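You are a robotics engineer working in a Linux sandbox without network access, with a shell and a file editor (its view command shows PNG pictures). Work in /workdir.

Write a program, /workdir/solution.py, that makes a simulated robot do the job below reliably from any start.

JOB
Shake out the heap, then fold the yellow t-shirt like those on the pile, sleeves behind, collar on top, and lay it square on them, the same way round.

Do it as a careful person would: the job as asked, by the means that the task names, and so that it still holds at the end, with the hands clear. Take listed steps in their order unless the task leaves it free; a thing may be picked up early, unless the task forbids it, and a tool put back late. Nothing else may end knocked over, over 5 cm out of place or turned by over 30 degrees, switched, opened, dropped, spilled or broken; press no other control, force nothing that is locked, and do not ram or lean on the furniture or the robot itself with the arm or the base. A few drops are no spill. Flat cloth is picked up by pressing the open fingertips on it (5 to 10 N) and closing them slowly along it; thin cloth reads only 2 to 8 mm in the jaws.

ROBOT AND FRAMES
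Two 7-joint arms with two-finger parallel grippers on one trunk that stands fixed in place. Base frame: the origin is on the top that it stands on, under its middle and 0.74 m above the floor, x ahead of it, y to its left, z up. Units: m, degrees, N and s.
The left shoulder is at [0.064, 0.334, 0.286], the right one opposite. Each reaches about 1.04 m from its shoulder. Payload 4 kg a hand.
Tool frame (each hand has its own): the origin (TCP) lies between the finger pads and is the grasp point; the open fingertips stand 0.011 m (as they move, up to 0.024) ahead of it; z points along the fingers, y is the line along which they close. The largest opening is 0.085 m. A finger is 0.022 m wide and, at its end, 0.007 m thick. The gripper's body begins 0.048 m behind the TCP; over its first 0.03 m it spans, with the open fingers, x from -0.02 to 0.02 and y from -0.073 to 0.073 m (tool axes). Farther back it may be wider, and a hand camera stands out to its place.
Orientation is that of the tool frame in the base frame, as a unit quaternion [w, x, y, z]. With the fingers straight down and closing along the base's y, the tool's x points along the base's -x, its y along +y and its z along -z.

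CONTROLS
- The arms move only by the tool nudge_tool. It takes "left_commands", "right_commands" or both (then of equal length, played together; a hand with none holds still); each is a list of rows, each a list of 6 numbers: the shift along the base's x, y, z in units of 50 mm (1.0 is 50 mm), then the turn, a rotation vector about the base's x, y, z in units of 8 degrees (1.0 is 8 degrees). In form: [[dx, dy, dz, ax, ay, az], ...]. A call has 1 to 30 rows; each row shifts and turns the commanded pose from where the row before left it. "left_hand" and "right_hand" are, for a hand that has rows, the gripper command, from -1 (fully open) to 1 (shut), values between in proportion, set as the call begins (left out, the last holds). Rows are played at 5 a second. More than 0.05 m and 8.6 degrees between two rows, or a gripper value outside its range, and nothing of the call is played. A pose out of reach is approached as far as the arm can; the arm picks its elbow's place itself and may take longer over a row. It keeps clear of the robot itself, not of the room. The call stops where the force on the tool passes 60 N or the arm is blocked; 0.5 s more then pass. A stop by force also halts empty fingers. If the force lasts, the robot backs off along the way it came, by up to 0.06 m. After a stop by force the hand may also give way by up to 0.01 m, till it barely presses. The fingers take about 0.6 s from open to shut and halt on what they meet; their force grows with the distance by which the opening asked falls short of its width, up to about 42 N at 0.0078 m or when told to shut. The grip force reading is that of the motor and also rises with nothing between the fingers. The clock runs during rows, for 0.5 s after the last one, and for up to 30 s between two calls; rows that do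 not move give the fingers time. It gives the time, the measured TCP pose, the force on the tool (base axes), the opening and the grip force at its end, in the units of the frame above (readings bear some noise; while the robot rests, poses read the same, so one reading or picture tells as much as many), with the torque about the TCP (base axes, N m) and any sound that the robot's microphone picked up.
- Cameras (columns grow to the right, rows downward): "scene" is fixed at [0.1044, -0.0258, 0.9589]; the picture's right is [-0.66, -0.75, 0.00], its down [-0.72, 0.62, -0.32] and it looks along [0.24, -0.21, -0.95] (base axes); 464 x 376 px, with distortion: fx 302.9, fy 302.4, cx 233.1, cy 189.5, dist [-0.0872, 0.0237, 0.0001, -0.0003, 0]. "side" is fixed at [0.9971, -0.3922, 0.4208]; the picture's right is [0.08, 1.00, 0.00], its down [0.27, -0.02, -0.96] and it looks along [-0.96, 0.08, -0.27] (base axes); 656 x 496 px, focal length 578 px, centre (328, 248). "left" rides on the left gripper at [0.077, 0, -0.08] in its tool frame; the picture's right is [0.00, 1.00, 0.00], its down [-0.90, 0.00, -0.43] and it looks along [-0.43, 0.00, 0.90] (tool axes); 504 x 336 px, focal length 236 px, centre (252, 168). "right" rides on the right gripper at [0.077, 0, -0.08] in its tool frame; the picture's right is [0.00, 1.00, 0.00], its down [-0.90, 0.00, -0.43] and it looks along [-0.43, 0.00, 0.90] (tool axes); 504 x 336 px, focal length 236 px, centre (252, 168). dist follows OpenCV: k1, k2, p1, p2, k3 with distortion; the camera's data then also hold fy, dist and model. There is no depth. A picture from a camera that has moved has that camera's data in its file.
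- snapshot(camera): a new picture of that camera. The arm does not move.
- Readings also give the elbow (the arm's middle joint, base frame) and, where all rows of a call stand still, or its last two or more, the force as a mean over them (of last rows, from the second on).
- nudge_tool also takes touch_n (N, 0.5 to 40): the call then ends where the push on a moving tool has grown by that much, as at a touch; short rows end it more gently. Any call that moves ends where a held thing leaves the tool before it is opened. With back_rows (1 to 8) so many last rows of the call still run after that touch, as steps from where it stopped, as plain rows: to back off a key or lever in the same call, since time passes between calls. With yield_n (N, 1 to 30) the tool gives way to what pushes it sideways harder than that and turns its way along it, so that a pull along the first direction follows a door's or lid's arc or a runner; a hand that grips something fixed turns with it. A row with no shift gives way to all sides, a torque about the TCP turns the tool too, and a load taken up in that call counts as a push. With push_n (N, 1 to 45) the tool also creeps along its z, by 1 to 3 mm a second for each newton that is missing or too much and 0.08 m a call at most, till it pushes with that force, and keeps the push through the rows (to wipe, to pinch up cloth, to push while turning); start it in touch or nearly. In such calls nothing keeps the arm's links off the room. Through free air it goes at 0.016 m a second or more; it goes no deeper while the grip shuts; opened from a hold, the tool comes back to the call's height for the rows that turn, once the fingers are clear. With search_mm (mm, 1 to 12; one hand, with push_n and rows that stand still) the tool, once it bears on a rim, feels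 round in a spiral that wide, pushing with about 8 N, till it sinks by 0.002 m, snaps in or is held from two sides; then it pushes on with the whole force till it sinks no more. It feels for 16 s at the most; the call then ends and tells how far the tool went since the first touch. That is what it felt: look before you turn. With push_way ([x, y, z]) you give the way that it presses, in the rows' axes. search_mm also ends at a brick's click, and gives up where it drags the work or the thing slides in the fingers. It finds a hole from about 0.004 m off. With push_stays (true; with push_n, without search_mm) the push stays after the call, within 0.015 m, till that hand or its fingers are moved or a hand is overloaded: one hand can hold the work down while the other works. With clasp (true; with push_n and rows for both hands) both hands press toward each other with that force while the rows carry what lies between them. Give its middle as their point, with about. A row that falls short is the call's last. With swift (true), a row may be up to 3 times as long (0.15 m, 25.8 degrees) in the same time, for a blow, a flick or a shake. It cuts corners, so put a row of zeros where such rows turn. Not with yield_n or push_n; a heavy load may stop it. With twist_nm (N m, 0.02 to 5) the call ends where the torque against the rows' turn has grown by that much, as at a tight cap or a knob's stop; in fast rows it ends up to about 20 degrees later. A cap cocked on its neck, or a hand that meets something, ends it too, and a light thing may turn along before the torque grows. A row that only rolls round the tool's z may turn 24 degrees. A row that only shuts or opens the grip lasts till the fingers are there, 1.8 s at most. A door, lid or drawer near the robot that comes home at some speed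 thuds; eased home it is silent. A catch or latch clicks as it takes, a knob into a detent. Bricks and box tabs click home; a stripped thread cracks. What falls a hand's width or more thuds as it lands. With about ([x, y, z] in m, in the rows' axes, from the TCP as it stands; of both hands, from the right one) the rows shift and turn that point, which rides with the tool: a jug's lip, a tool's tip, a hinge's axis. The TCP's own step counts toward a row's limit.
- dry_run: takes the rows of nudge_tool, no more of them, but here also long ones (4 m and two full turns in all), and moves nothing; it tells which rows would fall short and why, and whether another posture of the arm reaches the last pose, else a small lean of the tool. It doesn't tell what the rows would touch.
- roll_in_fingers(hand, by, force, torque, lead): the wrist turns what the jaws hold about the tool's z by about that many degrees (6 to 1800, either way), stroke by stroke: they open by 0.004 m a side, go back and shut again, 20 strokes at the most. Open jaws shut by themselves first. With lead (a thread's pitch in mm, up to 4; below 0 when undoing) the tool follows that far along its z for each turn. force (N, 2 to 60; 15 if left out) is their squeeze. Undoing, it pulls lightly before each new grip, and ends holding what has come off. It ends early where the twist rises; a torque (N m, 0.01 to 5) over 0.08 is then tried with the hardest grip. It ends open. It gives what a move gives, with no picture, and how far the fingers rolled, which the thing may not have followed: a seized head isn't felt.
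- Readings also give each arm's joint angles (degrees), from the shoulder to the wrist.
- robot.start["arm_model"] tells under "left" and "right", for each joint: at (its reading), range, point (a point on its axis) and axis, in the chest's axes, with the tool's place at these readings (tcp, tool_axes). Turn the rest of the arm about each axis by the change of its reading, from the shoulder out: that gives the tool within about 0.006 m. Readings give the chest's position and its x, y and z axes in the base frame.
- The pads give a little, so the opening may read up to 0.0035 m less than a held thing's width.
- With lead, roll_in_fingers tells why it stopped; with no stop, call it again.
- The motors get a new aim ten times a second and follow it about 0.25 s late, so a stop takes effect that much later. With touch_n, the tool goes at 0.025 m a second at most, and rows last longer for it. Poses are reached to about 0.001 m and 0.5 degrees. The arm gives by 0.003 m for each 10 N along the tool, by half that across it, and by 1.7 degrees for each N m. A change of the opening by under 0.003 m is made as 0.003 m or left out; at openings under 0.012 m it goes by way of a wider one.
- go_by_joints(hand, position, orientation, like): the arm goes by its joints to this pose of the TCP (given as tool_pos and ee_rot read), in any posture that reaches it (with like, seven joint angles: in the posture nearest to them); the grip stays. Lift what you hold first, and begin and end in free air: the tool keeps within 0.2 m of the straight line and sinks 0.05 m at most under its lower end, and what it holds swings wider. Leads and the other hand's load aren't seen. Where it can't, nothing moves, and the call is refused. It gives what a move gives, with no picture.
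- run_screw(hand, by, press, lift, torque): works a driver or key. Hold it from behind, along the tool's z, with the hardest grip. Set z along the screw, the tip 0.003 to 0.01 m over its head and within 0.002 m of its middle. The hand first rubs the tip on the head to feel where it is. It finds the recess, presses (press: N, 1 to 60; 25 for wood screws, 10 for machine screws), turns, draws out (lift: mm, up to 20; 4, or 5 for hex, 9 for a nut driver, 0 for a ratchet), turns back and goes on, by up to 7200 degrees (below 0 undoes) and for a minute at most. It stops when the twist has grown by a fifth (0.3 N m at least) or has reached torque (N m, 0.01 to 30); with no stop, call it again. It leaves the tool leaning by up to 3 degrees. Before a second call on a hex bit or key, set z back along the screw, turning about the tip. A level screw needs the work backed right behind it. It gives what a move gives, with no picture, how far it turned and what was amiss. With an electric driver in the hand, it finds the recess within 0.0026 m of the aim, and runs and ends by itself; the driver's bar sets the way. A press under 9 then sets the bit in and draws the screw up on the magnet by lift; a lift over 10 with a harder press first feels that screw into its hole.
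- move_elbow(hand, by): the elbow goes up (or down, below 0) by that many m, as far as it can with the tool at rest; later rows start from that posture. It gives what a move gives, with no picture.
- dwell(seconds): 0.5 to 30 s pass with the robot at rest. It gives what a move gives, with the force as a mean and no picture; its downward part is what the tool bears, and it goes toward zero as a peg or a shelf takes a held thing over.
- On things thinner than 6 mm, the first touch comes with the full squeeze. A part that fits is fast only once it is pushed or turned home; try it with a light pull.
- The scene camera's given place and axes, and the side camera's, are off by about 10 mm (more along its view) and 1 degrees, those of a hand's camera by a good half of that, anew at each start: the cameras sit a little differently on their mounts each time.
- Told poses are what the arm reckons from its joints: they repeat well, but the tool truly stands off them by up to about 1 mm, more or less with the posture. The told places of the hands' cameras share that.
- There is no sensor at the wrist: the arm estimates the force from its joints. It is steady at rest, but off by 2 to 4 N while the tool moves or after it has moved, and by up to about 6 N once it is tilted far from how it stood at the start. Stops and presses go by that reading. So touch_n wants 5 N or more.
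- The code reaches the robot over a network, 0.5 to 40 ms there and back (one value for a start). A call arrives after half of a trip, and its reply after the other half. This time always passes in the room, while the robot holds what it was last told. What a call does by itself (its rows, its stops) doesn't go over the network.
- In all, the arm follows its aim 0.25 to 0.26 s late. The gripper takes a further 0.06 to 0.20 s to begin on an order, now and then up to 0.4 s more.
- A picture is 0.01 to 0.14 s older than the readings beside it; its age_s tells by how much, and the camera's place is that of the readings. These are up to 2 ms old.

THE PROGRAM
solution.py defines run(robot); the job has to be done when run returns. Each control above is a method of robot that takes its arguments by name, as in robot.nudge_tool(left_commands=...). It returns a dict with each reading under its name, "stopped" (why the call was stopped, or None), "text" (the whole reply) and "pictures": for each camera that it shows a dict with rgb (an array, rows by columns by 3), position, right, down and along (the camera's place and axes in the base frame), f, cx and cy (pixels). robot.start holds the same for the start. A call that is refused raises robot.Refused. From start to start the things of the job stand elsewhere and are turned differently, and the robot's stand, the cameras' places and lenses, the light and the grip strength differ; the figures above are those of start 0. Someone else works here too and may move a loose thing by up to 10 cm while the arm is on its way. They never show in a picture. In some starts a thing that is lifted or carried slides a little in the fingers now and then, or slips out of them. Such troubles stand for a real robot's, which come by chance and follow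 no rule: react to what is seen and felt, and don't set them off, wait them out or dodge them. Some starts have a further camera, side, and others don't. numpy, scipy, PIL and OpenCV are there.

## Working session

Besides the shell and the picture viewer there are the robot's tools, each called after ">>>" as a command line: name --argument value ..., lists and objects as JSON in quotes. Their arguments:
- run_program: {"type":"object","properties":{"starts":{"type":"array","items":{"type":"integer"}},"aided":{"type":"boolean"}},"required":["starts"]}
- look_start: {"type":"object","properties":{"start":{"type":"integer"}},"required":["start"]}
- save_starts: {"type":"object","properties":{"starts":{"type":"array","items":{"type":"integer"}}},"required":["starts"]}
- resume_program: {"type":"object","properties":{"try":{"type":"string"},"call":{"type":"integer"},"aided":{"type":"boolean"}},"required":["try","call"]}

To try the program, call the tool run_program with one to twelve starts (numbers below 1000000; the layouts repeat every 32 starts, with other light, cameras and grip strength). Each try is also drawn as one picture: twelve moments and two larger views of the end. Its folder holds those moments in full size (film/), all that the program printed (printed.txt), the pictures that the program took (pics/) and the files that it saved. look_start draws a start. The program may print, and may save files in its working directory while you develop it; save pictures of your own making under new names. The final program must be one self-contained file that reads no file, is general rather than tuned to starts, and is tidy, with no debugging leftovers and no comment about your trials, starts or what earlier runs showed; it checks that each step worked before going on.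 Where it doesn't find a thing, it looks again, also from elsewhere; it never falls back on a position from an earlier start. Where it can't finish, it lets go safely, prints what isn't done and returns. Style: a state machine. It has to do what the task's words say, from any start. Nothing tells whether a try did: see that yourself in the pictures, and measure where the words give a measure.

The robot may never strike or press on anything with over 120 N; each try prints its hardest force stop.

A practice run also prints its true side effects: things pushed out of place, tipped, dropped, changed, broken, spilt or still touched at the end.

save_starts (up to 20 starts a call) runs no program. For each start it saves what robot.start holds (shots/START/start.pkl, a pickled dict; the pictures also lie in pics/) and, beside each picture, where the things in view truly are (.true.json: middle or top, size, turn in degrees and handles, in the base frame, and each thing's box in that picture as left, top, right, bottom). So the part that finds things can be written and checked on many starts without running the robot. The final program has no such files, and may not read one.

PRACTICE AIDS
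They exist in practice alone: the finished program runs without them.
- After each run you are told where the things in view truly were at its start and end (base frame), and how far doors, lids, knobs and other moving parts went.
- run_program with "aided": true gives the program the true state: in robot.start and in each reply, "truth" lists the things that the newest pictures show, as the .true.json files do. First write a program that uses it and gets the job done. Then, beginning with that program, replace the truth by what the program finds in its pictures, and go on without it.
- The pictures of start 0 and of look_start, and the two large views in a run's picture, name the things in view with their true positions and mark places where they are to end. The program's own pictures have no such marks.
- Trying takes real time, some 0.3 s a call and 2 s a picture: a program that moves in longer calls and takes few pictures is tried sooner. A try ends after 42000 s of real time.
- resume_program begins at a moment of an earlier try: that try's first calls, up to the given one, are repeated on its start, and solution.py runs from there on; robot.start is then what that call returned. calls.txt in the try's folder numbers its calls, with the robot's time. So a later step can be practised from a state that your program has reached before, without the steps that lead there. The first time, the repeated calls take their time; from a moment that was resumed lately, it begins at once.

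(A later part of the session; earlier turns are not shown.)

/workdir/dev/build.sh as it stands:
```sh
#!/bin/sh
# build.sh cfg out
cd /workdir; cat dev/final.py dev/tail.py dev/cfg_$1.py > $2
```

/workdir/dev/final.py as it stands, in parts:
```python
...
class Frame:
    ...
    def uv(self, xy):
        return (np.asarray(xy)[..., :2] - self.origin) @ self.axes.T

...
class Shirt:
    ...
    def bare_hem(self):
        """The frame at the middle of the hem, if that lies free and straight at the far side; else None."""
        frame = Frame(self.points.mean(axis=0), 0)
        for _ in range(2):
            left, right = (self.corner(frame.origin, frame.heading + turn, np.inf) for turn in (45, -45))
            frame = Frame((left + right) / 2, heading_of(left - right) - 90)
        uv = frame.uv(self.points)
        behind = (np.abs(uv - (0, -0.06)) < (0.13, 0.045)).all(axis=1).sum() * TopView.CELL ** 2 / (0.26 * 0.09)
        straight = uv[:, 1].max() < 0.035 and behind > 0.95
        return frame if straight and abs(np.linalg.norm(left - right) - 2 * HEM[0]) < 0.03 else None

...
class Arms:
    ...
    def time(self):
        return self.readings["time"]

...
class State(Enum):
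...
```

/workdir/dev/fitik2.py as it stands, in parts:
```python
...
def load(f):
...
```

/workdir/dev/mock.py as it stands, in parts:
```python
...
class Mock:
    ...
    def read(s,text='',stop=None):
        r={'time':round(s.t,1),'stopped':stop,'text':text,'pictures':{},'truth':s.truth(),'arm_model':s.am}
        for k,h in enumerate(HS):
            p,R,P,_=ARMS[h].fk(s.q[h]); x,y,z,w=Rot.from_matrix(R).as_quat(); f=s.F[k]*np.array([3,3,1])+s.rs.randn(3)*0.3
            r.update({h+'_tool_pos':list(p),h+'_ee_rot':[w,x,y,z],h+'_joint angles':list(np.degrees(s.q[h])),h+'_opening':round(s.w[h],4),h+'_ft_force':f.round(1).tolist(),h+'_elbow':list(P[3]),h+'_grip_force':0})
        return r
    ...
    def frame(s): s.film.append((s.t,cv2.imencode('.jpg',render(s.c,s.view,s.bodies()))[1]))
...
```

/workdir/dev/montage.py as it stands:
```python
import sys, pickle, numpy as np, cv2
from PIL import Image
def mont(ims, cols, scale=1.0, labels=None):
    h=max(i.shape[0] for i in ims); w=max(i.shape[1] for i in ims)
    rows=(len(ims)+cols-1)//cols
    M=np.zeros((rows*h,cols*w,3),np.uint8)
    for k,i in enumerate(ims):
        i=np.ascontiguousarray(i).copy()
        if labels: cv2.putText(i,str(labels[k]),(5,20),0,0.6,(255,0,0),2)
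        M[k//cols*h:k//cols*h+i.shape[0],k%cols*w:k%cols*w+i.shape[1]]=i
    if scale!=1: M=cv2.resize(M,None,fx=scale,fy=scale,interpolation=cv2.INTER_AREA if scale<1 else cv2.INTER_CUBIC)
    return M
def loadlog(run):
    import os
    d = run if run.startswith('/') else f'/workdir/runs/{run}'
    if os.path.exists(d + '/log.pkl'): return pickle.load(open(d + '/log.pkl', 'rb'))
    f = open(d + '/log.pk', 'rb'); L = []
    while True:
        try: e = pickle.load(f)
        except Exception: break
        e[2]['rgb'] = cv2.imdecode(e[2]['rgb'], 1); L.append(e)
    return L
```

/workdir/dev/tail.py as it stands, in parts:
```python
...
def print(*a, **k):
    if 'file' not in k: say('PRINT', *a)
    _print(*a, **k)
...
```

```bash
cd /workdir; sed -n 830,1242p dev/final.py; cat dev/cfg_real.py dev/tail.py dev/t7.py
```

```text
            paths[hand].append(level(hand, HANG_X, 1.2 * apart * SIGN[hand], 0.6))
        arms.move(paths)
        arms.expect_hold(seeker)
        arms.move({holder: [arms.pose(holder), arms.pose(holder) + pose(0, 0.07 * SIGN[holder], -0.03)],
                   seeker: [arms.pose(seeker), raised(arms.pose(seeker), 0.08)]}, {holder: OPEN})
        return State.REGRASP

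    def find_tail(self):
        """Hang the shirt up and find its lowest point from three views of the free hand."""
        arms, holder, seeker = self.arms, self.holder, OTHER[self.holder]
        top, eye = self.drop + 0.29, 0.28

        def view(x=0.0, z=0.0):
            return level(seeker, HANG_X + x, 0.17 * SIGN[seeker], eye + z, lean=98)

        for _ in range(5):
            arms.move({holder: [level(holder, HANG_X, 0, top)], seeker: [view()]}, {seeker: OPEN})
            arms.expect_hold(holder)
            picture = arms.look(seeker)
            end = lowest_pixel(picture)
            if end is None:
                eye, top = min(eye + 0.07, 0.4), max(top - 0.05, 0.52)
            elif end[1] < 45:
                eye += 0.05
            elif end[1] > 175:
                eye, top = max(eye - 0.04, 0.2), min(top + 0.04, 0.85)
            else:
                pictures = [self.look_when_still(seeker, end)]
                for x, z in ((0.07, 0.015), (-0.07, -0.015)):
                    arms.move({seeker: [view(x, z)]}, step=0.075)
                    pictures.append(arms.look(seeker))
                if all(lowest_pixel(picture) is not None for picture in pictures):
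                    return lowest_tail(hanging_surface(pictures))
        raise Setback("the lowest point of the hanging shirt was not found")

    def look_when_still(self, hand, end):
        """A picture of the hanging shirt once its end has stopped swinging."""
        for _ in range(5):
            self.arms.wait(0.6)
            picture = self.arms.look(hand)
            before, end = end, lowest_pixel(picture)
            if end is None or np.linalg.norm(end - before) < 2.5:
                break
        return picture

    # ---- spreading

    def over_front(self, x, z, lean, yaws):
        """Poses of both hands that hold the shirt spread across the table."""
        right = min(-0.15 - self.span / 2, -0.345) if self.span < 0.47 else -0.345
        return {hand: pose(x, right + self.span * (hand == "left"), z, yaws[hand], lean, -20 * SIGN[hand])
                for hand in HANDS}

    def spread(self, paths, yaws):
        """Go on from some paths to hold the shirt just taut, above the table's front."""
        ends = self.over_front(0.54, 0.47, 20, yaws)
        self.arms.move({hand: paths[hand] + [ends[hand]] for hand in HANDS})
        self.arms.expect_hold(*HANDS)
        self.ease_span(6)

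    def ease_span(self, limit):
        """Hold the shirt less wide from now on if it pulls harder than a limit."""
        tension = self.arms.tension()
        if tension > limit:
            self.span -= min((tension - limit / 2) / CLOTH_STIFFNESS, 0.03)

    def lay_out(self):
        arms = self.arms
        yaws = {hand: arms.pose(hand)[3] for hand in HANDS}
        arms.shake(HANDS, 0.11, times=3)
        # Held by its sleeves it is drawn farther, for the whole hem to come onto the table.
        last = (0.16, 0.06, -30) if self.visits[State.TAKE_TIPS] else (0.215, 0.06, -22)
        way = [self.over_front(*point, yaws) for point in
               [(0.63, 0.41, 25), (0.62, 0.27, 15), (0.5, 0.17, 5), (0.36, 0.11, -5), last]]
        way[-1]["right"][2] = 0.03
        arms.move({hand: [places[hand] for places in way] for hand in HANDS}, step=0.07)
        arms.expect_hold(*HANDS)
        line = Frame((arms.pose("left")[:2] + arms.pose("right")[:2]) / 2, 0)
        arms.grip(["right"], 0.03)
        arms.move({"right": [arms.pose("right") + shift for shift in (pose(0.02, -0.03, 0.05), pose(0.05, 0, 0.15))]
                   + [self.TABLE_VIEW]}, {"right": OPEN})
        arms.unwind(["right"])
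        shirt = self.see_shirt()
        outlines = {hand: diagonal_outline(hand) for hand in HANDS}
        fits = {hand: shirt.fit(outlines[hand], line) for hand in HANDS}
        tip = min(HANDS, key=lambda hand: fits[hand][0])
        (misfit, frame), hem = fits[tip], shirt.bare_hem()
        if hem and (self.visits[State.TAKE_TIPS] or misfit > 0.008):
            self.face_up = self.face_up and not shirt.shows_print(self.pile)
            self.target_hem(hem)
            return State.TAKE_HEM
        if misfit > 0.011:
            raise Setback("the laid shirt shows no known outline")
        self.face_up = shirt.shows_print(self.pile)
        self.targets = {OTHER[tip]: (frame.xy(outlines[tip][3]), frame.heading - 28 * SIGN[tip])}
        if tip == "right":
            self.targets["right"] = (frame.xy(outlines[tip][-1] + (0.02, 0.03)), frame.heading - 90)
        return State.TAKE_TIPS

    def target_hem(self, hem):
        """Aim at the corners of a hem whose frame points away from the shirt."""
        self.targets = {hand: (hem.xy((HEM[0] * sign, 0)), hem.heading + 45 * sign) for hand, sign in SIGN.items()}

    def release_left(self):
        if self.arms.holds("left"):
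            self.arms.grip(["left"], 0.03)

    def take_corners(self, place_for, via, slack=None):
        """Pinch the target corners, after a second look at each from just above it."""
        def places():
            return {hand: place_for(hand, self.on_table(point - 0.013 * unit(outward)), outward)
                    for hand, (point, outward) in self.targets.items()}

        self.aim(dict.fromkeys(self.targets, self.shirt), 0.07)
        self.arms.hover(places(), 0.038, via, height=0.08)
        self.aim({hand: Shirt(self.arms.look(hand), 0.005) for hand in self.targets}, 0.035)
        self.arms.pinch(places(), slack)

    def aim(self, shirts, radius):
        for hand, (point, outward) in self.targets.items():
            corner = shirts[hand].corner(point, outward, radius)
            if corner is None:
                raise Setback("a corner is not where it should be")
            self.targets[hand] = corner, outward

    @staticmethod
    def on_table(point):
        return np.array([min(point[0], TABLE_FRONT - 0.018), max(point[1], TABLE_RIGHT + 0.018)])

    def take_tips(self):
        arms = self.arms
        if self.visits[State.TAKE_TIPS] > 3:
            raise Setback("taking the sleeve tips does not bare the hem")
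        if "left" in self.targets:
            self.release_left()
        self.take_corners(pinch_pose, {hand: [self.clear_of_table(hand)] for hand in self.targets})
        arms.expect_hold(*HANDS)
        here = {hand: arms.pose(hand) for hand in HANDS}
        self.span = np.clip(np.linalg.norm(here["left"][:2] - here["right"][:2]), 0.4, 0.46)
        self.spread({hand: [raised(here[hand], 0.12)] for hand in HANDS}, {hand: here[hand][3] for hand in HANDS})
        return State.LAY_OUT

    def take_hem(self):
        arms = self.arms
        self.release_left()
        across = self.targets["left"][0] - self.targets["right"][0]
        hem = Frame((0, 0), nearest_angle(heading_of(across) - 90, 0))
        self.take_corners(lambda hand, point, _: pose(*point, 0, hem.heading - 45 * SIGN[hand]),
                          {hand: [self.clear_of_table(hand)] for hand in HANDS},
                          {hand: -0.012 * SIGN[hand] * hem.axes[0] for hand in HANDS})
        arms.expect_hold(*HANDS)
        left, right = arms.pose("left")[:2], arms.pose("right")[:2]
        if not 0.25 < np.linalg.norm(left - right) < 0.34:
            raise Setback("the corners taken are not those of the hem")
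        hem, self.span = Frame((left + right) / 2, hem.heading), 2 * HEM[0] - 0.044
        up = self.by_hem(hem, [(-0.02, 0.18, 70, 10, 0)])
        aloft = self.by_hem(self.workplace().shifted(0, 0.39), [(0, 0.5, 90, 35, 0)])
        if abs(hem.heading) > 45:
            turning = self.by_hem(Frame((0.42, -0.08), hem.heading / 2), [(0, 0.42, 90, 15, 0)])
            up = {hand: up[hand] + turning[hand] for hand in HANDS}
        arms.move({hand: up[hand] + aloft[hand] for hand in HANDS}, step=0.08)
        arms.shake(HANDS, 0.07)
        self.ease_span(4)
        return State.TURN_OVER if self.face_up else State.DRAPE

    def by_hem(self, frame, way):
        """Paths of the hands that hold the hem: rows of v, z, inward yaw, lean and extra width."""
        return {hand: [frame.pose(SIGN[hand] * (self.span / 2 + wider), v, z, -yaw * SIGN[hand], 0, lean)
                       for v, z, yaw, lean, wider in way] for hand in HANDS}

    def turn_over(self):
        arms = self.arms
        frame = Frame((0.36, -0.11), 75)
        turning = self.by_hem(Frame((0.43, -0.02), 40), [(0, 0.48, 90, 30, 0)])
        laying = self.by_hem(frame, [(0.25, 0.4, 85, 35, 0), (0.26, 0.29, 85, 20, 0), (0.18, 0.14, 95, 0, 0),
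                                     (0.09, 0.06, 105, -15, 0), (0.035, 0.02, 110, -25, -0.003)])
        arms.move({hand: turning[hand] + laying[hand] for hand in HANDS}, step=0.07)
        arms.expect_hold(*HANDS)
        arms.let_go(self.by_hem(frame, [(0.025, 0.024, 110, -27, 0.008), (0, 0.02, 110, -27, 0.024),
                                        (0, 0.1, 110, -27, 0.024)]))
        self.step_back()
        self.see_shirt()
        self.target_hem(frame.shifted(0, 0, 180))
        self.face_up = False
        return State.TAKE_HEM

    def drape(self):
        arms, frame = self.arms, self.workplace()
        arms.move(self.by_hem(frame, [(0.52, 0.48, 90, 35, 0), (0.51, 0.28, 90, 15, 0), (0.38, 0.16, 100, 0, 0),
                                      (0.2, 0.08, 120, -15, 0), (0.1, 0.045, 135, -25, 0),
                                      (0.035, 0.018, 135, -33, -0.003)]), step=0.07)
        arms.expect_hold(*HANDS)
        arms.let_go(self.by_hem(frame, [(0.025, 0.024, 135, -33, 0.008), (0.007, 0.02, 135, -36, 0.022),
                                        (0.01, 0.045, 135, -36, 0.019), (0.05, 0.12, 135, -33, 0.01)]))
        self.step_back()
        self.see_pile()
        shirt = self.see_shirt()
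        body = shirt.body_frame(frame.heading)
        widths = [np.ptp(shirt.span(body, v)) for v in np.arange(0.04, 0.25, 0.03)]
        if min(widths) < 0.32 or max(widths) > 0.38:
            raise Setback("the shirt does not lie flat")
        cuffs = {hand: self.cuff(body, SIGN[hand]) for hand in HANDS}
        self.face_up = shirt.shows_print(self.pile)
        if not self.face_up and min(u for u, _ in cuffs.values()) > 0.205:
            return State.FOLD_LEFT
        self.targets = {hand: (body.xy((u * SIGN[hand], v)), body.heading + 75 * SIGN[hand])
                        for hand, (u, v) in cuffs.items()}
        return State.TAKE_TIPS

    # ---- folding

    def cuff(self, body, sign):
        """How far out (u) a sleeve reaches, at the place (v) where it is best pinched."""
        uv = body.uv(self.shirt.points[self.shirt.points[:, 0] < TABLE_FRONT + 0.01]) * [sign, 1]
        uv = uv[uv[:, 1] > ARMPIT[1]]
        if len(uv) == 0:
            raise Setback("the shirt is shorter than it should be")
        v = uv[np.argmax(uv @ [0.97, 0.24]), 1] - 0.022
        return (self.shirt.span(body, v) * sign).max(), v

    def fold_left(self):
        self.fold_side(1)
        return State.FOLD_RIGHT

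    def fold_right(self):
        self.fold_side(-1)
        return State.FOLD_HALF

    def fold_side(self, sign):
        """Fold one side in: the left hand takes its hem corner and the right hand its cuff."""
        arms, shirt = self.arms, self.shirt
        body = shirt.body_frame(self.workplace().heading)
        stations = np.arange(0.04, 0.25, 0.01)
        half_width = np.polyfit(stations, [np.ptp(shirt.span(body, v)) / 2 for v in stations], 1)
        strip = self.pile.size[0]
        flap = HEM[0] - strip / 2
        holds = {"left": ((shirt.span(body, 0.035) * sign).max(), 0.028), "right": self.cuff(body, sign)}
        # Leans along the shirt, at the start and at the end, that keep the two arms apart.
        leans = {"left": (-15, -15), "right": (0, 0)} if sign > 0 else {"left": (-27, -12), "right": (0, -12)}
        starts, folds, strokes = {}, {}, {}
        for hand, (edge, v) in holds.items():
            half = np.polyval(half_width, v)
            # The second flap makes up for half of what the first one left too wide or too narrow.
            crease = half - (flap if sign > 0 else (flap + 2 * half - strip) / 2)
            start = edge - 0.004
            while self.pile.gap(body.xy((sign * start, v))) < 0.028 and start > half + 0.01:
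                start -= 0.005
            while np.linalg.norm(body.xy((sign * (start + 0.025), v)) - SHOULDER["right"][:2]) < BASE_CLEARANCE:
                start, v = start - 0.002, v + 0.004
            end = 2 * crease - start + 0.011
            arch = min(0.04, 0.02 + 0.15 * (start - end))
            way = [(start, 0, 0), (start - 0.008, 0.7 * arch, 0), (start - 0.03, arch, 7), (end + 0.02, arch, 35),
                   (end, 0.018, 35), (end - 0.012, 0.026, 35), (end - 0.03, 0.032, 35), (end - 0.03, 0.12, 35)]
            path = [body.pose(sign * u, v, z, 0, sign * lean, np.interp(lean, (0, 35), leans[hand]))
                    for u, z, lean in way]
            starts[hand], folds[hand], strokes[hand] = path[0], path[1:5], path[5:]
        arms.hover(starts, 0.036, {"left": [body.pose(0.2, 0.1, 0.22, 0, 0, -15)],
                                   "right": [body.pose(0.15 * sign, 0.37, 0.3)]})
        arms.pinch(starts)
        arms.expect_hold(*HANDS)
        arms.move(folds, step=0.04, turn=8)
        arms.let_go(strokes)
        self.step_back()
        shirt = self.see_shirt()
        body = shirt.body_frame(body.heading)
        reach = max((shirt.span(body, v) * sign).max() for v in np.arange(0.02, 0.39, 0.02))
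        if reach > (strip if sign < 0 else strip + flap) / 2 + 0.025:
            raise Setback("the side has not stayed folded in")

    def fold_half(self):
        arms, shirt = self.arms, self.shirt
        body = shirt.body_frame(self.workplace().heading)
        right_edge, left_edge = shirt.span(body, 0.025)
        body = body.shifted((left_edge + right_edge) / 2, 0)
        half = max((left_edge - right_edge) / 2 - 0.022, 0.076)
        # The flaps may stand out past the hem: it is taken where it shows between them, and at their slant.
        left_end, middle_end, right_end = (end_of(shirt.points, body, u, -1) for u in (half, 0, -half))
        body = body.shifted(0, min(middle_end, max(left_end, right_end) + 0.012) + 0.009)
        slant = np.clip((left_end - right_end) / 2, -0.006, 0.006)
        lean = body.axes[0] @ leaned_into_reach("right", body.pose(-half, 0, 0, -90, -12), body.heading + 90)[4:]

        def paths(frame, way):
            """Rows of v, z, leans and extra width; the left hand is turned for its camera to miss the right one."""
            return {hand: [frame.pose(SIGN[hand] * (half + wider), v, z, -90 - turn, lean_u,
                                      lean_v + lean_u * np.tan(np.radians(turn)))
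                           for v, z, lean_u, lean_v, wider in way] for hand, turn in (("left", 28), ("right", 0))}

        starts = {hand: paths(body, [(sign * slant, 0, lean, 0, 0)])[hand][0] for hand, sign in SIGN.items()}
        arms.hover(starts, 0.044, paths(body, [(0.11, 0.25, lean, 0, 0)]))
        arms.pinch(starts)
        arms.expect_hold(*HANDS)
        # Lifting the hem straight up draws the collar in from over the table's edge.
        arms.move(paths(body, [(0.004, 0.05, lean, 0, 0.002), (0.01, 0.2, lean, 0, 0.004),
                               (0.06, 0.195, lean, 0, 0.004), (0.2, 0.145, 0, 0, 0.004)]), step=0.045, turn=8)
        arms.expect_hold(*HANDS)
        seen = np.vstack([Shirt(arms.look(hand), 0.006).points for hand in HANDS])
        shoulders, _ = shoulder_line(seen, body, 0.27)
        arms.move(paths(shoulders, [(-0.096, 0.09, 0, -5, 0.004), (-0.054, 0.035, 0, -15, 0.004)]),
                  step=0.045, turn=8)
        arms.let_go(paths(shoulders, [(-0.042, 0.036, 0, -15, 0.004), (-0.015, 0.034, 0, -10, 0.004),
                                      (-0.015, 0.13, 0, 0, 0.004)]))
        self.step_back(self.PACKET_VIEW)
        shirt = self.see_shirt(0.01)
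        if np.abs(rectangle(shirt.points, body.heading)[1] - self.pile.size).max() > 0.05:
            raise Setback("the packet has not the size of those on the pile")
        return State.STACK

    # ---- stacking

    def stack(self):
        arms, pile, points = self.arms, self.see_pile(), self.shirt.points
        shoulders, slant = shoulder_line(points, self.shirt.body_frame(self.workplace().heading), 0.1)
        # The far fingers come down on the table just beyond the shoulders, and sweep up every layer.
        farthest = max(shoulders.xy((sign * SHOULDER_U, sign * slant))[0] for sign in SIGN.values())
        grip = shoulders.shifted(0, -0.021 - max(farthest + 0.014 - TABLE_FRONT, 0))
        hanging = -np.mean([end_of(points, grip, sign * SHOULDER_U, -1) for sign in SIGN.values()]) - 0.025

        def paths(frame, way, lean_v=-4):
            """Rows of v, z, the packet's tilt and the right hand's inward lean."""
            return {hand: [leaned_into_reach(hand, frame.pose(sign * SHOULDER_U, *((v, z) + sign * slant * unit(tilt)),
                                                              90, lean if sign < 0 else -5, lean_v), frame.heading)
                           for v, z, tilt, lean in way] for hand, sign in SIGN.items()}

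        starts = {hand: path[0] for hand, path in paths(grip, [(0, 0.004, 0, 8)], -9).items()}
        arms.hover(starts, 0.05, paths(grip, [(0, 0.22, 0, 8)]))
        arms.pinch(starts)
        arms.expect_hold(*HANDS)
        arms.move(paths(grip, [(-0.01, 0.06, 15, 10), (-0.06, 0.14, 45, 12), (-0.13, 0.19, 70, 15)]),
                  step=0.045, turn=8)
        arms.expect_hold(*HANDS)
        landing = -0.003, hanging / 2 + 0.034
        up = paths(grip, [(-0.15, 0.29, 90, 20)])
        over = paths(pile.frame.shifted(*landing), [(0.008, 0.3, 90, 22)])
        arms.move({hand: up[hand] + over[hand] for hand in HANDS}, step=0.05)
        far = self.pile_below().frame.shifted(*landing)
        arms.move(paths(far, [(0.008, z, 90, 22) for z in (0.3, PILE_TOP + hanging + 0.005)]), step=0.04, turn=8)
        arms.expect_hold(*HANDS)
        arms.move(paths(far, [(-part * hanging, PILE_TOP + 0.025 + (1 - part) ** 0.85 * (hanging - 0.02),
                               90 + 90 * part, 22) for part in (0.25, 0.5, 0.75, 1)]), step=0.035, turn=8)
        arms.let_go(paths(far, [(-hanging - past, z, 180, 22)
                                for past, z in ((0.02, 0.064), (0.06, 0.062), (0.06, 0.15))]), 0.034)
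        return State.INSPECT

    def pile_below(self):
        """The pile, looked for again in case it was moved; the hanging packet may hide its far end."""
        known, seen = self.pile, Pile.find(self.arms.look("left"))
        if seen:
            turned = abs(seen.frame.heading - known.frame.heading) > 12
            frame = Frame(seen.frame.origin, (seen if turned else known).frame.heading)
            frame = frame.shifted(0, (known.size[1] - seen.size[1]) / 2)
            if turned or np.linalg.norm(frame.origin - known.frame.origin) > 0.018:
                self.pile = Pile(frame, known.size)
        return self.pile

    def inspect(self):
        self.step_back()
        fault = self.fault(Shirt(self.arms.look("left"), PILE_TOP + 0.008))
        if not fault:
            return State.DONE
        raise (Setback if self.arms.time < TIME_LIMIT - ROUND_TIME else GiveUp)(fault)

    def fault(self, shirt):
        """What is amiss with the shirt as it lies on the pile, if anything."""
        if shirt.area < 0.02:
            return "the shirt is not on the pile"
        if not shirt.shows_print():
            return "the front with the collar is not on top"
        low, high = np.percentile(self.pile.frame.uv(shirt.points), [0.2, 99.8], axis=0)
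        if np.abs([low + self.pile.size / 2, high - self.pile.size / 2, high - low - self.pile.size]).max() > 0.025:
            return "its edges are off those of the pile"
        if shirt.area < 0.83 * np.prod(high - low):
            return "it is not square"
        return None

    # ---- setbacks

    def recover(self):
        arms = self.arms
        if not any(map(arms.holds, HANDS)):
            # Cloth that has caught on a finger is held once the hand is shut.
            arms.move({hand: [self.clear_of_table(hand)] for hand in HANDS})
            arms.grip(HANDS, 0)
        holding = [hand for hand in HANDS if arms.holds(hand)]
        if not holding:
            return State.SURVEY
        holder = self.holder if self.holder in holding else holding[0]
        free = OTHER[holder]
        if free in holding:
            arms.grip([free], 0.03)
        arms.move({hand: [self.clear_of_table(hand)] for hand in HANDS}, {free: OPEN})
        arms.move({holder: [level(holder, HANG_X, 0.1 * SIGN[holder], 0.6, lean=60), level(holder, HANG_X, 0, 0.7)],
                   free: [level(free, 0.5, 0.3 * SIGN[free], 0.35, lean=60)]})
        arms.raise_elbows(HANDS)
        return self.shake_out(holder, 0.48)

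    def put_down(self):
        """Lower whatever is held onto the table, let go of it and lift the hands clear."""
        arms = self.arms
        try:
            holding = [hand for hand in HANDS if arms.holds(hand)]
            if holding:
                sides = {hand: 0.12 if len(holding) == 2 else 0 if hand in holding else 0.3 for hand in HANDS}
                arms.move({hand: [self.clear_of_table(hand)] + [pose(0.38, -0.13 + sides[hand] * SIGN[hand], z)
                                                                for z in (0.45, 0.1 if hand in holding else 0.3)]
                           for hand in HANDS})
            arms.grip(HANDS, OPEN)
            self.step_back()
        except Setback as setback:
            print(f"While letting go: {setback}.")


def run(robot):
    Job(robot).run()
def WATCH(state, k):
    if state.name == 'STACK': return _CAMS + ['left', 'right']
    return True
def HALT(job):
    real = _time.time() - job.arms.robot.t0
    return (job.state.name == 'RECOVER' and (real > 5500 or 'STACK' in job.seen)) or (real > 9500 and job.state.value < State.FOLD_HALF.value)
def SETUP(job):
    global _CAMS
    _CAMS = [c for c in job.arms.robot.cams if c in ('side', 'scene')]


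# ======================================================== debug tail (not part of the deliverable)
import os, pickle, time as _time, traceback
_LOG = open('log.txt', 'w')
_PK = open('log.pk', 'wb')
def say(*a): print(*a, file=_LOG, flush=True)
class Halt(Exception): pass
class Spy:
    def __init__(s, robot):
        s.r = robot; s.start = robot.start; s.Refused = robot.Refused; s.n = 0; s.t0 = _time.time(); s.log = []; s.job = None; s.last = robot.start; s.cams = list(robot.start['pictures']) or ['side', 'scene']
    def note(s, name, r, k):
        s.n += 1; s.last = r; a = Arms(s); a.readings = r
        extra = ' '.join(f'{x}={k[x]:.2g}' for x in k if x.endswith(('_hand', '_n')))
        rows = max([len(k[x]) for x in k if x.endswith('commands')] or [0])
        say(s.n, s.job.state.name, name, rows, extra, 't', r.get('time'), 'real %.0f' % (_time.time() - s.t0), 'stop', r.get('stopped'))
        for h in HANDS:
            p = a.pose(h); say('     ', h[0], np.round(p[:3], 3).tolist(), np.round(p[3:]).astype(int).tolist(), r.get(h + '_opening'), r.get(h + '_ft_force'), [round(v) for v in r.get(h + '_joint angles')], 'e', np.round(r[h + '_elbow'], 2).tolist())
        for l in r['text'].split('\n'):
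            if l and not l.startswith(('time', 'left', 'right', 'chest')): say('      #', l)
        return r
    def nudge_tool(s, **k):
        r = s.note('nudge', s.r.nudge_tool(**k), k)
        w = WATCH(s.job.state, k)
        for c in (['side' if 'side' in s.cams else 'scene'] if w is True else w or []): s.snapshot(c, 'w')
        return r
    def dwell(s, **k): return s.note('dwell', s.r.dwell(**k), k)
    def go_by_joints(s, **k):
        try: return s.note('joints', s.r.go_by_joints(**k), k)
        except s.Refused as e: s.n += 1; say(s.n, 'REFUSED', e); raise
    def move_elbow(s, **k): return s.note('elbow', s.r.move_elbow(**k), k)
    def snapshot(s, camera, tag=''):
        r = s.r.snapshot(camera=camera); s.n += 1; r = dict(r); truth = r.pop('truth', None)
        say(s.n, 'snap', camera, tag, 'idx', len(s.log))
        for t in truth or []:
            if 'yellow t' in t['name']: say('      truth', t['own_corners'], t['neck'], t['lies_open'], t['top_z'])
            if 'blue t' in t['name'] and camera == 'left': say('      pile', t['centre'], t['yaw'] - 90)
        pickle.dump((s.job.state.name + tag, camera, dict(remounted(r['pictures'][camera], s.job.arms.mounts[camera]) if camera in HANDS else r['pictures'][camera], rgb=cv2.imencode('.png' if camera in HANDS else '.jpg', r['pictures'][camera]['rgb'])[1]), truth, {k: v for k, v in s.last.items() if k not in ('pictures', 'text')}), _PK); _PK.flush(); s.log.append(0)
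        return r
def _traced(owner, name, show):
    f = owner[name] if isinstance(owner, dict) else getattr(owner, name)
    def g(*a, **k):
        r = f(*a, **k); w = show(r, *a)
        if not (isinstance(w, str) and w == 'ok'): say('   >', name, w)
        return r
    if isinstance(owner, dict): owner[name] = g
    else: setattr(owner, name, g)
_fr = lambda f: '%s %.1f' % (np.round(f.origin, 3).tolist(), f.heading)
_traced(globals(), 'mounting_error', lambda r, *a: None if r is None else (np.round(r[:3] * 1000, 1), np.round(np.degrees(r[3:]), 2)))
_traced(globals(), 'lowest_tail', lambda r, *a: r.round(3))
_traced(globals(), 'rectangle', lambda r, *a: (_fr(r[0]), r[1].round(3)))
_traced(Shirt, 'fit', lambda r, *a: (round(r[0], 4), _fr(r[1]), 'print', len(a[0].bluish)))
_traced(Shirt, 'corner', lambda r, *a: (None if r is None else r.round(3), 'near', np.round(a[1], 3), round(a[2])))
def _prof(sh, f):
    uv = f.uv(sh.points); out = []
    for v in np.arange(0.02, 0.48, 0.05):
        u = uv[np.abs(uv[:, 1] - v) < 0.003, 0]
        if len(u): out.append((int(u.min() * 1000), int(u.max() * 1000)))
    return out
_traced(Shirt, 'body_frame', lambda r, *a: (_fr(r), _prof(a[0], r), 'print', len(a[0].bluish)))
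_traced(globals(), 'shoulder_line', lambda r, *a: (_fr(r[0]), round(r[1], 4)))
_traced(globals(), 'end_of', lambda r, *a: (round(a[2], 3), round(r, 4)))
_traced(Shirt, 'bare_hem', lambda r, *a: r and _fr(r))
_traced(globals(), 'lowest_pixel', lambda r, *a: None if r is None else r.round(1))
_traced(Job, 'cuff', lambda r, *a: np.round(r, 3))
_traced(Arms, '_misses', lambda r, *a: 'ok' if r[-1] < 0.006 else 'SHORT %.3f at %d of %d' % (r[-1], np.argmin(r), len(r) - 1))
class SpiedJob(Job):
    def step(s):
        say('STATE', s.state.name, 't', s.arms.time, 'face_up', s.face_up, 'span', s.span, 'grabs', s.grabs)
        if os.environ.get('STORE'): s.arms.robot.r.job = {k: (v.name if k == 'state' else (v.frame.origin, v.frame.heading, v.size) if k == 'pile' and v else v) for k, v in s.__dict__.items() if k not in ('arms', 'shirt', 'visits')}; s.arms.robot.r.store(os.environ['STORE'] + '_' + s.state.name)
        s.seen = getattr(s, 'seen', []) + [s.state.name]
        if HALT(s) or s.state.name == os.environ.get('HALT'): raise Halt()
        super().step()
_print = print
def print(*a, **k):
    if 'file' not in k: say('PRINT', *a)
    _print(*a, **k)
def run(robot):
    spy = Spy(robot); job = spy.job = SpiedJob(spy)
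    if os.environ.get('RESUME'):
        d = dict(robot.job); d['state'] = State[d['state']]; d['pile'] = d['pile'] and Pile(Frame(*d['pile'][:2]), d['pile'][2]); d['seen'] = []; job.__dict__.update(d)
        job.shirt = Shirt(job.arms.look('right'))
    try:
        SETUP(job)
        job.run()
    except Halt: print('halted at', job.state.name)
    except Exception: print(traceback.format_exc())
    for c in spy.cams:
        if c in ('side', 'scene'): spy.snapshot(c, 'end')
import sys,glob,os; sys.path.insert(0,'/workdir/dev')
from montage import *
import final as F, final_v4 as V
print(np.abs(F.diagonal_outline('right')-V.BY_HEM_CORNER_AND_TIP).max(), np.abs(F.diagonal_outline('left')-V.BY_HEM_CORNER_AND_TIP*[-1,1]).max())
for d in sorted(glob.glob('/workdir/runs/01[046]_*')):
    L=loadlog(d)
    for i,l in enumerate(L):
        if l[0]=='LAY_OUT' and l[1]=='right':
            sh=F.Shirt(l[2]); h=sh.bare_hem(); t=[t for t in l[3] if 'own_corners' in t][0]; c=np.array(t['own_corners'])
            bare=c[:2,0].min()>0.35 and np.linalg.norm(c[0]-c[1])>0.3
            print(os.path.basename(d),i,'truth bare' if bare else '-',h and (np.round(h.uv(c[:2])*1000).tolist(),round(h.heading)))
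        if l[0]=='INSPECT' and l[1]=='left':
            sh=F.Shirt(l[2],0.049); t=[t for k in L[:i+1] for t in k[3] or [] if 'blue t' in t['name']][-1]; fr=F.Frame(t['centre'][:2],t['yaw']-90)
            lo,hi=np.percentile(fr.uv(sh.points),[.2,99.8],axis=0); print('   INSPECT fill',sh.area/np.prod(hi-lo),hi-lo)
```

```bash
cd /workdir; python3 - <<'E'
import re
p='dev/final.py'; s=open(p).read()
s=s.replace("straight = uv[:, 1].max() < 0.035 and behind > 0.95","straight = uv[:, 1].max() < 0.035 and behind > 0.95 and abs(frame.heading) < 28")
open(p,'w').write(s)
E
python3 dev/t7.py 2>&1 | tail -60; cat dev/cfg_mock.py; ls mock | head -30
```

```text
5.551115123125783e-17 5.551115123125783e-17
010_start3 153 - None
010_start9 55 - None
010_start9 66 truth bare ([[-174.0, -4.0], [182.0, -8.0]], 5)
   INSPECT fill 0.8302189505656713 [0.23063014 0.29430703]
014_start0 61 - None
014_start0 74 truth bare ([[-183.0, -5.0], [167.0, -3.0]], 2)
014_start1 48 - None
014_start1 59 truth bare ([[-189.0, 13.0], [164.0, -1.0]], -1)
014_start10 49 - None
014_start10 60 truth bare ([[-174.0, 5.0], [185.0, -4.0]], 5)
   INSPECT fill 0.9418199630276557 [0.19839304 0.22790409]
014_start19 50 - None
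014_start19 82 - None
014_start19 93 truth bare ([[-185.0, 11.0], [171.0, 11.0]], 11)
014_start2 39 - None
014_start2 50 truth bare ([[-178.0, 0.0], [174.0, -0.0]], 1)
   INSPECT fill 0.8219685772493873 [0.22113397 0.22798647]
014_start3 51 - None
014_start3 62 truth bare ([[-169.0, 7.0], [168.0, 10.0]], 26)
014_start3 81 - None
016_start0 60 - None
016_start0 91 - None
016_start0 124 - None
016_start1 66 - None
016_start1 77 truth bare ([[-176.0, 5.0], [171.0, 1.0]], -1)
   INSPECT fill 0.9632068929349163 [0.22411229 0.2272145 ]
016_start11 62 - None
016_start11 108 - None
016_start11 121 truth bare ([[-170.0, 2.0], [172.0, 2.0]], 5)
016_start19 64 - None
016_start19 75 truth bare ([[-181.0, 2.0], [176.0, 2.0]], 4)
   INSPECT fill 0.8560628312676375 [0.25670662 0.27341109]
016_start20 50 - None
016_start20 63 truth bare ([[-181.0, 3.0], [177.0, 1.0]], -2)
   INSPECT fill 0.9101223328836873 [0.22002348 0.24821187]
016_start4 54 - None
016_start4 65 truth bare ([[-176.0, -1.0], [171.0, 1.0]], 21)
016_start4 84 - None
016_start4 95 truth bare ([[-176.0, -1.0], [171.0, 3.0]], 23)
016_start4 113 - None
016_start4 124 truth bare ([[-175.0, -2.0], [169.0, 3.0]], 21)
WATCH = lambda state, k: False
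HALT = lambda job: job.seen.count('RECOVER') > int(os.environ.get('REC', 0))
def SETUP(job):
    job.heaped = False
    exec(os.environ.get('DO', ''))
h1_LAY_OUT.pkl
h1_PICK_UP.pkl
h1_RECOVER.pkl
h1_REGRASP.pkl
h1_SURVEY.pkl
h1_TAKE_TIPS.pkl
h2_DRAPE.pkl
h2_FOLD_HALF.pkl
h2_FOLD_LEFT.pkl
h2_FOLD_RIGHT.pkl
h2_INSPECT.pkl
h2_LAY_OUT.pkl
h2_PICK_UP.pkl
h2_RECOVER.pkl
h2_REGRASP.pkl
h2_STACK.pkl
h2_SURVEY.pkl
h2_TAKE_HEM.pkl
h2_TAKE_TIPS.pkl
h3_DRAPE.pkl
h3_FOLD_HALF.pkl
h3_FOLD_LEFT.pkl
h3_FOLD_RIGHT.pkl
h3_INSPECT.pkl
h3_RECOVER.pkl
h3_STACK.pkl
h3_TAKE_HEM.pkl
m.pkl
m1.pkl
m2.pkl
```

```bash
cd /workdir; sed -i 's/abs(frame.heading) < 28/abs(frame.heading) < 31/' dev/final.py; sh dev/build.sh mock mock/p.py; cd mock; nproc; (timeout 560 python3 ../dev/mock.py /workdir/mock/p.py 3 heap m17a > m17a.out 2>&1 &) ; (RESUME=1 timeout 560 python3 ../dev/mock.py /workdir/mock/p.py 4 h3_DRAPE.pkl m17b > m17b.out 2>&1 &); sleep 330; tail -5 m17a.out m17b.out; for r in m17a m17b; do grep "STATE\|PRINT\|SHORT\|> fit\|stop [^N]" runs/$r/log.txt | cut -c1-150; done
```

```text
2tail: option used in invalid context -- 5
grep: runs/m17a/log.txt: No such file or directory
grep: runs/m17b/log.txt: No such file or directory
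```

```bash
cd /workdir/mock; tail -n 5 m17a.out; tail -n 5 m17b.out; for r in m17a m17b; do grep "STATE\|PRINT\|SHORT\|> fit\|stop [^N]" ../runs/$r/log.txt | cut -c1-150; done
```

```text
INSPECT: its edges are off those of the pile.
halted at RECOVER
m17a sim 160 real 198 x -0.104 0.108 (-.122 .122) y -0.126 0.139 (.1075) z 0.001 0.068 neck [-0.073 -0.027  0.059]
[(95.2, 'OWNBASE right')]
DRAPE: the shirt does not lie flat.
halted at RECOVER
m17b sim 124 real 16 x -0.172 0.100 (-.122 .122) y -0.484 -0.135 (.1075) z 0.001 0.045 neck [ 0.094 -0.33   0.005]
[(115.1, 'OWNBASE right'), (115.8, 'OWNBASE right'), (117.3, 'OWNBASE right')]
STATE CALIBRATE t 0 face_up False span None grabs 0
STATE SURVEY t 6.7 face_up False span None grabs 0
STATE PICK_UP t 7.8 face_up False span None grabs 0
STATE REGRASP t 21.2 face_up False span None grabs 0
STATE REGRASP t 30.8 face_up False span None grabs 1
STATE REGRASP t 43.4 face_up False span None grabs 2
STATE LAY_OUT t 54.4 face_up False span 0.49 grabs 3
   > fit (np.float64(0.0167), '[0.153, -0.183] 18.0', 'print', 0)
   > fit (np.float64(0.0032), '[0.163, -0.077] -8.0', 'print', 0)
STATE TAKE_TIPS t 62.2 face_up False span 0.49 grabs 3
STATE LAY_OUT t 71.2 face_up False span 0.40245124928806575 grabs 3
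   > fit (np.float64(0.0147), '[0.201, -0.121] -18.0', 'print', 324)
   > fit (np.float64(0.0169), '[0.196, -0.165] 18.0', 'print', 324)
STATE TAKE_HEM t 79.2 face_up False span 0.40245124928806575 grabs 3
STATE DRAPE t 89.5 face_up False span 0.29317391304347823 grabs 3
STATE FOLD_LEFT t 99.5 face_up False span 0.29317391304347823 grabs 3
STATE FOLD_RIGHT t 112.9 face_up False span 0.29317391304347823 grabs 3
STATE FOLD_HALF t 125.9 face_up False span 0.29317391304347823 grabs 3
STATE STACK t 140.6 face_up False span 0.29317391304347823 grabs 3
STATE INSPECT t 156.8 face_up False span 0.29317391304347823 grabs 3
PRINT INSPECT: its edges are off those of the pile.
STATE RECOVER t 160.5 face_up False span 0.29317391304347823 grabs 3
PRINT halted at RECOVER
STATE DRAPE t 111.4 face_up False span 0.44763749740626946 grabs 6
PRINT DRAPE: the shirt does not lie flat.
STATE RECOVER t 123.6 face_up False span 0.44763749740626946 grabs 6
PRINT halted at RECOVER
```

```bash
cd /workdir; python3 - <<'E'
import json,glob
for s in range(32):
    f=sorted(glob.glob(f'shots/{s}/pics/*scene*.true.json'))
    if not f: continue
    d=json.load(open(f[0]))
    d=d if isinstance(d,list) else d.get('things',d)
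    for t in d:
        if 'blue t' in t['name']: print(s,t['centre'],t['yaw']-90, end=' | ')
E
cat dev/build.sh
```

```text
1 [0.373, 0.204, 0.031] -6.0 | 11 [0.296, 0.205, 0.031] 7.0 | 12 [0.391, 0.222, 0.031] 7.0 | 15 [0.302, 0.21, 0.031] 3.0 | 18 [0.378, 0.231, 0.031] 9.0 | 19 [0.307, 0.212, 0.031] -10.0 | #!/bin/sh
# build.sh cfg out
cd /workdir; cat dev/final.py dev/tail.py dev/cfg_$1.py > $2
```

```bash
cd /workdir; ls shots | tr '\n' ' '; ls shots/7 shots/7/pics; python3 - <<'E'
import json,glob
for s in range(32):
    for f in sorted(glob.glob(f'shots/{s}/pics/*.true.json')):
        d=json.load(open(f))
        d=d if isinstance(d,list) else d.get('things',d)
        t=[t for t in d if 'blue t' in t['name']]
        if t: print(s,f.split('_')[-1][:5],t[0]['centre'][:2],t[0]['yaw']-90, end=' | '); break
E
```

```text
0 1 10 11 12 13 14 15 16 17 18 19 2 20 21 22 23 24 25 26 27 28 29 3 30 31 4 5 6 7 8 9 shots/7:
pics
start.pkl

shots/7/pics:
000_left.json
000_left.png
000_left.true.json
000_right.json
000_right.png
000_right.true.json
000_scene.json
000_scene.png
000_scene.true.json
000_side.json
000_side.png
000_side.true.json
1 left. [0.373, 0.204] -6.0 | 11 left. [0.296, 0.205] 7.0 | 12 left. [0.391, 0.222] 7.0 | 15 left. [0.302, 0.21] 3.0 | 18 left. [0.378, 0.231] 9.0 | 19 left. [0.307, 0.212] -10.0 | 
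```

```bash
cd /workdir; cat > dev/cfg_real.py <<'E'
def WATCH(state, k):
    if state.name == 'STACK': return _CAMS + ['left', 'right']
    return True
def HALT(job):
    real = _time.time() - job.arms.robot.t0
    if _FORCE and job.state.name == 'TAKE_HEM' and job.seen.count('TAKE_HEM') == 1: job.face_up = True
    return (job.state.name == 'RECOVER' and (real > 7500 or 'STACK' in job.seen)) or (real > 11500 and job.state.value < State.FOLD_HALF.value)
def SETUP(job):
    global _CAMS, _FORCE
    _CAMS = [c for c in job.arms.robot.cams if c in ('side', 'scene')]
    _FORCE = any('blue t' in t['name'] and np.linalg.norm(np.array(t['centre'][:2]) - (0.378, 0.231)) < 0.005 for t in job.arms.robot.start.get('truth') or [])
E
cp dev/final.py dev/final_v5.py; sh dev/build.sh real solution.py; cp solution.py dev/solution_017.py; python3 -c "import ast;ast.parse(open('solution.py').read())"
```

```text
(no output)
```

>>> run_program --starts '[5,6,12,15,18,23,13]' --aided true

```text
start 5: the program ran to its end; ended at 261 s after 251 calls; force stops 0; side effects: none; picture: runs/017_start5/film.png
truly, at the start (base frame, m): yellow t-shirt middle [0.305, -0.14, 0.037], its own corners (two of the hem, then the upper outer ends) [[0.293, -0.072, 0.002], [0.323, -0.117, 0.002], [0.315, -0.25, 0.001], [0.242, -0.126, 0.005]], the middle of its top edge [0.298, -0.174, 0.058], 16% lying open; blue plug middle [0.345, -0.614, 0.006], turned 90.0 degrees; red plug middle [0.307, -0.626, 0.006], turned 90.0 degrees; yellow plug middle [0.269, -0.614, 0.006], turned 90.0 degrees; brown plug middle [0.231, -0.626, 0.006], turned 90.0 degrees; green plug middle [0.193, -0.602, 0.006], turned 90.0 degrees
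truly, at the end (base frame, m): yellow t-shirt middle [0.363, -0.121, 0.005], its own corners (two of the hem, then the upper outer ends) [[0.103, -0.255, 0.002], [0.114, -0.043, 0.014], [0.507, -0.114, 0.011], [0.506, -0.299, 0.001]], the middle of its top edge [0.573, -0.101, -0.013], 73% lying open; folded blue t-shirt middle [0.366, 0.319, 0.031], turned 87.0 degrees; folded green t-shirt middle [0.357, 0.318, 0.01], turned 84.0 degrees
halted at FOLD_RIGHT

start 6: the program ran to its end; ended at 189 s after 212 calls; force stops 0; side effects: tw tee is still touched; picture: runs/017_start6/film.png
truly, at the start (base frame, m): yellow t-shirt middle [0.305, -0.14, 0.037], its own corners (two of the hem, then the upper outer ends) [[0.293, -0.072, 0.002], [0.323, -0.117, 0.002], [0.315, -0.25, 0.001], [0.242, -0.126, 0.005]], the middle of its top edge [0.298, -0.174, 0.058], 16% lying open; blue plug middle [0.345, -0.614, 0.006], turned 90.0 degrees; red plug middle [0.307, -0.626, 0.006], turned 90.0 degrees; yellow plug middle [0.269, -0.614, 0.006], turned 90.0 degrees; brown plug middle [0.231, -0.626, 0.006], turned 90.0 degrees; green plug middle [0.193, -0.602, 0.006], turned 90.0 degrees
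truly, at the end (base frame, m): yellow t-shirt middle [0.253, -0.105, 0.017], its own corners (two of the hem, then the upper outer ends) [[0.502, -0.271, 0.002], [0.445, 0.082, 0.01], [0.177, 0.087, 0.092], [0.182, -0.327, 0.007]], the middle of its top edge [0.194, -0.047, 0.027], 65% lying open; folded green t-shirt middle [0.273, 0.351, 0.01], turned 101.0 degrees; folded blue t-shirt middle [0.284, 0.364, 0.031], turned 104.0 degrees
LAY_OUT: the laid shirt shows no known outline.
halted at TAKE_HEM

start 12: the program ran to its end; ended at 226 s after 271 calls; force stops 0; side effects: none; picture: runs/017_start12/film.png
truly, at the start (base frame, m): yellow t-shirt middle [0.324, -0.142, 0.035], its own corners (two of the hem, then the upper outer ends) [[0.243, -0.137, 0.002], [0.319, -0.119, 0.001], [0.341, -0.24, 0.001], [0.263, -0.069, 0.003]], the middle of its top edge [0.415, -0.195, 0.002], 17% lying open; blue plug middle [0.345, -0.614, 0.006], turned 90.0 degrees; red plug middle [0.307, -0.626, 0.006], turned 90.0 degrees; yellow plug middle [0.269, -0.614, 0.006], turned 90.0 degrees; brown plug middle [0.231, -0.626, 0.006], turned 90.0 degrees; green plug middle [0.193, -0.602, 0.006], turned 90.0 degrees; folded blue t-shirt middle [0.391, 0.222, 0.031], turned 97.0 degrees; folded green t-shirt middle [0.378, 0.213, 0.01], turned 94.0 degrees
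truly, at the end (base frame, m): yellow t-shirt middle [0.435, 0.245, 0.046], its own corners (two of the hem, then the upper outer ends) [[0.311, 0.161, 0.057], [0.274, 0.254, 0.063], [0.381, 0.263, 0.053], [0.585, 0.265, -0.062]], the middle of its top edge [0.383, 0.312, 0.074], 34% lying open; folded blue t-shirt middle [0.391, 0.222, 0.031], turned 97.0 degrees; folded green t-shirt middle [0.378, 0.213, 0.01], turned 94.0 degrees
INSPECT: the front with the collar is not on top.
halted at RECOVER

start 15: the program ran to its end; ended at 215 s after 244 calls; force stops 0; side effects: none; picture: runs/017_start15/film.png
truly, at the start (base frame, m): yellow t-shirt middle [0.306, -0.162, 0.035], its own corners (two of the hem, then the upper outer ends) [[0.387, -0.167, 0.002], [0.311, -0.185, 0.001], [0.289, -0.064, 0.001], [0.367, -0.235, 0.003]], the middle of its top edge [0.215, -0.109, 0.002], 17% lying open; blue plug middle [0.345, -0.614, 0.006], turned 90.0 degrees; red plug middle [0.307, -0.626, 0.006], turned 90.0 degrees; yellow plug middle [0.269, -0.614, 0.006], turned 90.0 degrees; brown plug middle [0.231, -0.626, 0.006], turned 90.0 degrees; green plug middle [0.193, -0.602, 0.006], turned 90.0 degrees; folded blue t-shirt middle [0.302, 0.21, 0.031], turned 93.0 degrees
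truly, at the end (base frame, m): yellow t-shirt middle [0.317, 0.214, 0.057], its own corners (two of the hem, then the upper outer ends) [[0.224, 0.141, 0.045], [0.193, 0.259, 0.046], [0.316, 0.201, 0.057], [0.293, 0.216, 0.055]], the middle of its top edge [0.195, 0.198, 0.051], 27% lying open; folded blue t-shirt middle [0.302, 0.21, 0.031], turned 93.0 degrees; folded green t-shirt middle [0.292, 0.203, 0.01], turned 90.0 degrees
The shirt lies folded on the pile.

start 18: the program ran to its end; ended at 253 s after 248 calls; force stops 0; side effects: tw tee is still touched; picture: runs/017_start18/film.png
truly, at the start (base frame, m): yellow t-shirt middle [0.305, -0.14, 0.037], its own corners (two of the hem, then the upper outer ends) [[0.293, -0.072, 0.002], [0.323, -0.117, 0.002], [0.315, -0.25, 0.001], [0.242, -0.126, 0.005]], the middle of its top edge [0.298, -0.174, 0.058], 16% lying open; blue plug middle [0.345, -0.614, 0.006], turned 90.0 degrees; red plug middle [0.307, -0.626, 0.006], turned 90.0 degrees; yellow plug middle [0.269, -0.614, 0.006], turned 90.0 degrees; brown plug middle [0.231, -0.626, 0.006], turned 90.0 degrees; folded blue t-shirt middle [0.378, 0.231, 0.031], turned 99.0 degrees; green plug middle [0.193, -0.602, 0.006], turned 90.0 degrees; folded green t-shirt middle [0.366, 0.219, 0.01], turned 97.0 degrees
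truly, at the end (base frame, m): yellow t-shirt middle [0.505, -0.116, 0.264], its own corners (two of the hem, then the upper outer ends) [[0.482, -0.278, 0.513], [0.505, 0.034, 0.511], [0.538, 0.096, 0.122], [0.52, -0.313, 0.115]], the middle of its top edge [0.511, -0.113, 0.045], 10% lying open
halted at DRAPE

start 23: the program ran to its end; ended at 237 s after 282 calls; force stops 0; side effects: none; picture: runs/017_start23/film.png
truly, at the start (base frame, m): yellow t-shirt middle [0.324, -0.142, 0.035], its own corners (two of the hem, then the upper outer ends) [[0.243, -0.137, 0.002], [0.319, -0.119, 0.001], [0.341, -0.24, 0.001], [0.263, -0.069, 0.003]], the middle of its top edge [0.415, -0.195, 0.002], 17% lying open; blue plug middle [0.345, -0.614, 0.006], turned 90.0 degrees; red plug middle [0.307, -0.626, 0.006], turned 90.0 degrees; yellow plug middle [0.269, -0.614, 0.006], turned 90.0 degrees; brown plug middle [0.231, -0.626, 0.006], turned 90.0 degrees; green plug middle [0.193, -0.602, 0.006], turned 90.0 degrees
truly, at the end (base frame, m): yellow t-shirt middle [0.31, 0.346, 0.053], its own corners (two of the hem, then the upper outer ends) [[0.171, 0.31, 0.079], [0.161, 0.41, 0.057], [0.484, 0.354, 0.002], [0.261, 0.375, 0.079]], the middle of its top edge [0.261, 0.267, 0.066], 33% lying open; folded blue t-shirt middle [0.275, 0.369, 0.031], turned 97.0 degrees; folded green t-shirt middle [0.263, 0.359, 0.01], turned 94.0 degrees
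INSPECT: the front with the collar is not on top.
halted at RECOVER

start 13: the program ran to its end; ended at 252 s after 291 calls; force stops 0; side effects: none; picture: runs/017_start13/film.png
truly, at the start (base frame, m): yellow t-shirt middle [0.325, -0.164, 0.037], its own corners (two of the hem, then the upper outer ends) [[0.337, -0.232, 0.002], [0.307, -0.188, 0.002], [0.315, -0.054, 0.001], [0.388, -0.178, 0.005]], the middle of its top edge [0.331, -0.13, 0.058], 16% lying open; blue plug middle [0.345, -0.614, 0.006], turned 90.0 degrees; red plug middle [0.307, -0.626, 0.006], turned 90.0 degrees; yellow plug middle [0.269, -0.614, 0.006], turned 90.0 degrees; brown plug middle [0.231, -0.626, 0.006], turned 90.0 degrees; green plug middle [0.193, -0.602, 0.006], turned 90.0 degrees
truly, at the end (base frame, m): yellow t-shirt middle [0.357, 0.249, 0.045], its own corners (two of the hem, then the upper outer ends) [[0.378, 0.069, 0.016], [0.303, 0.133, 0.009], [0.342, 0.292, 0.056], [0.321, 0.263, 0.053]], the middle of its top edge [0.22, 0.286, 0.044], 37% lying open; folded blue t-shirt middle [0.325, 0.294, 0.031], turned 91.0 degrees; folded green t-shirt middle [0.316, 0.29, 0.01], turned 89.0 degrees
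INSPECT: its edges are off those of the pile.
halted at RECOVER
```

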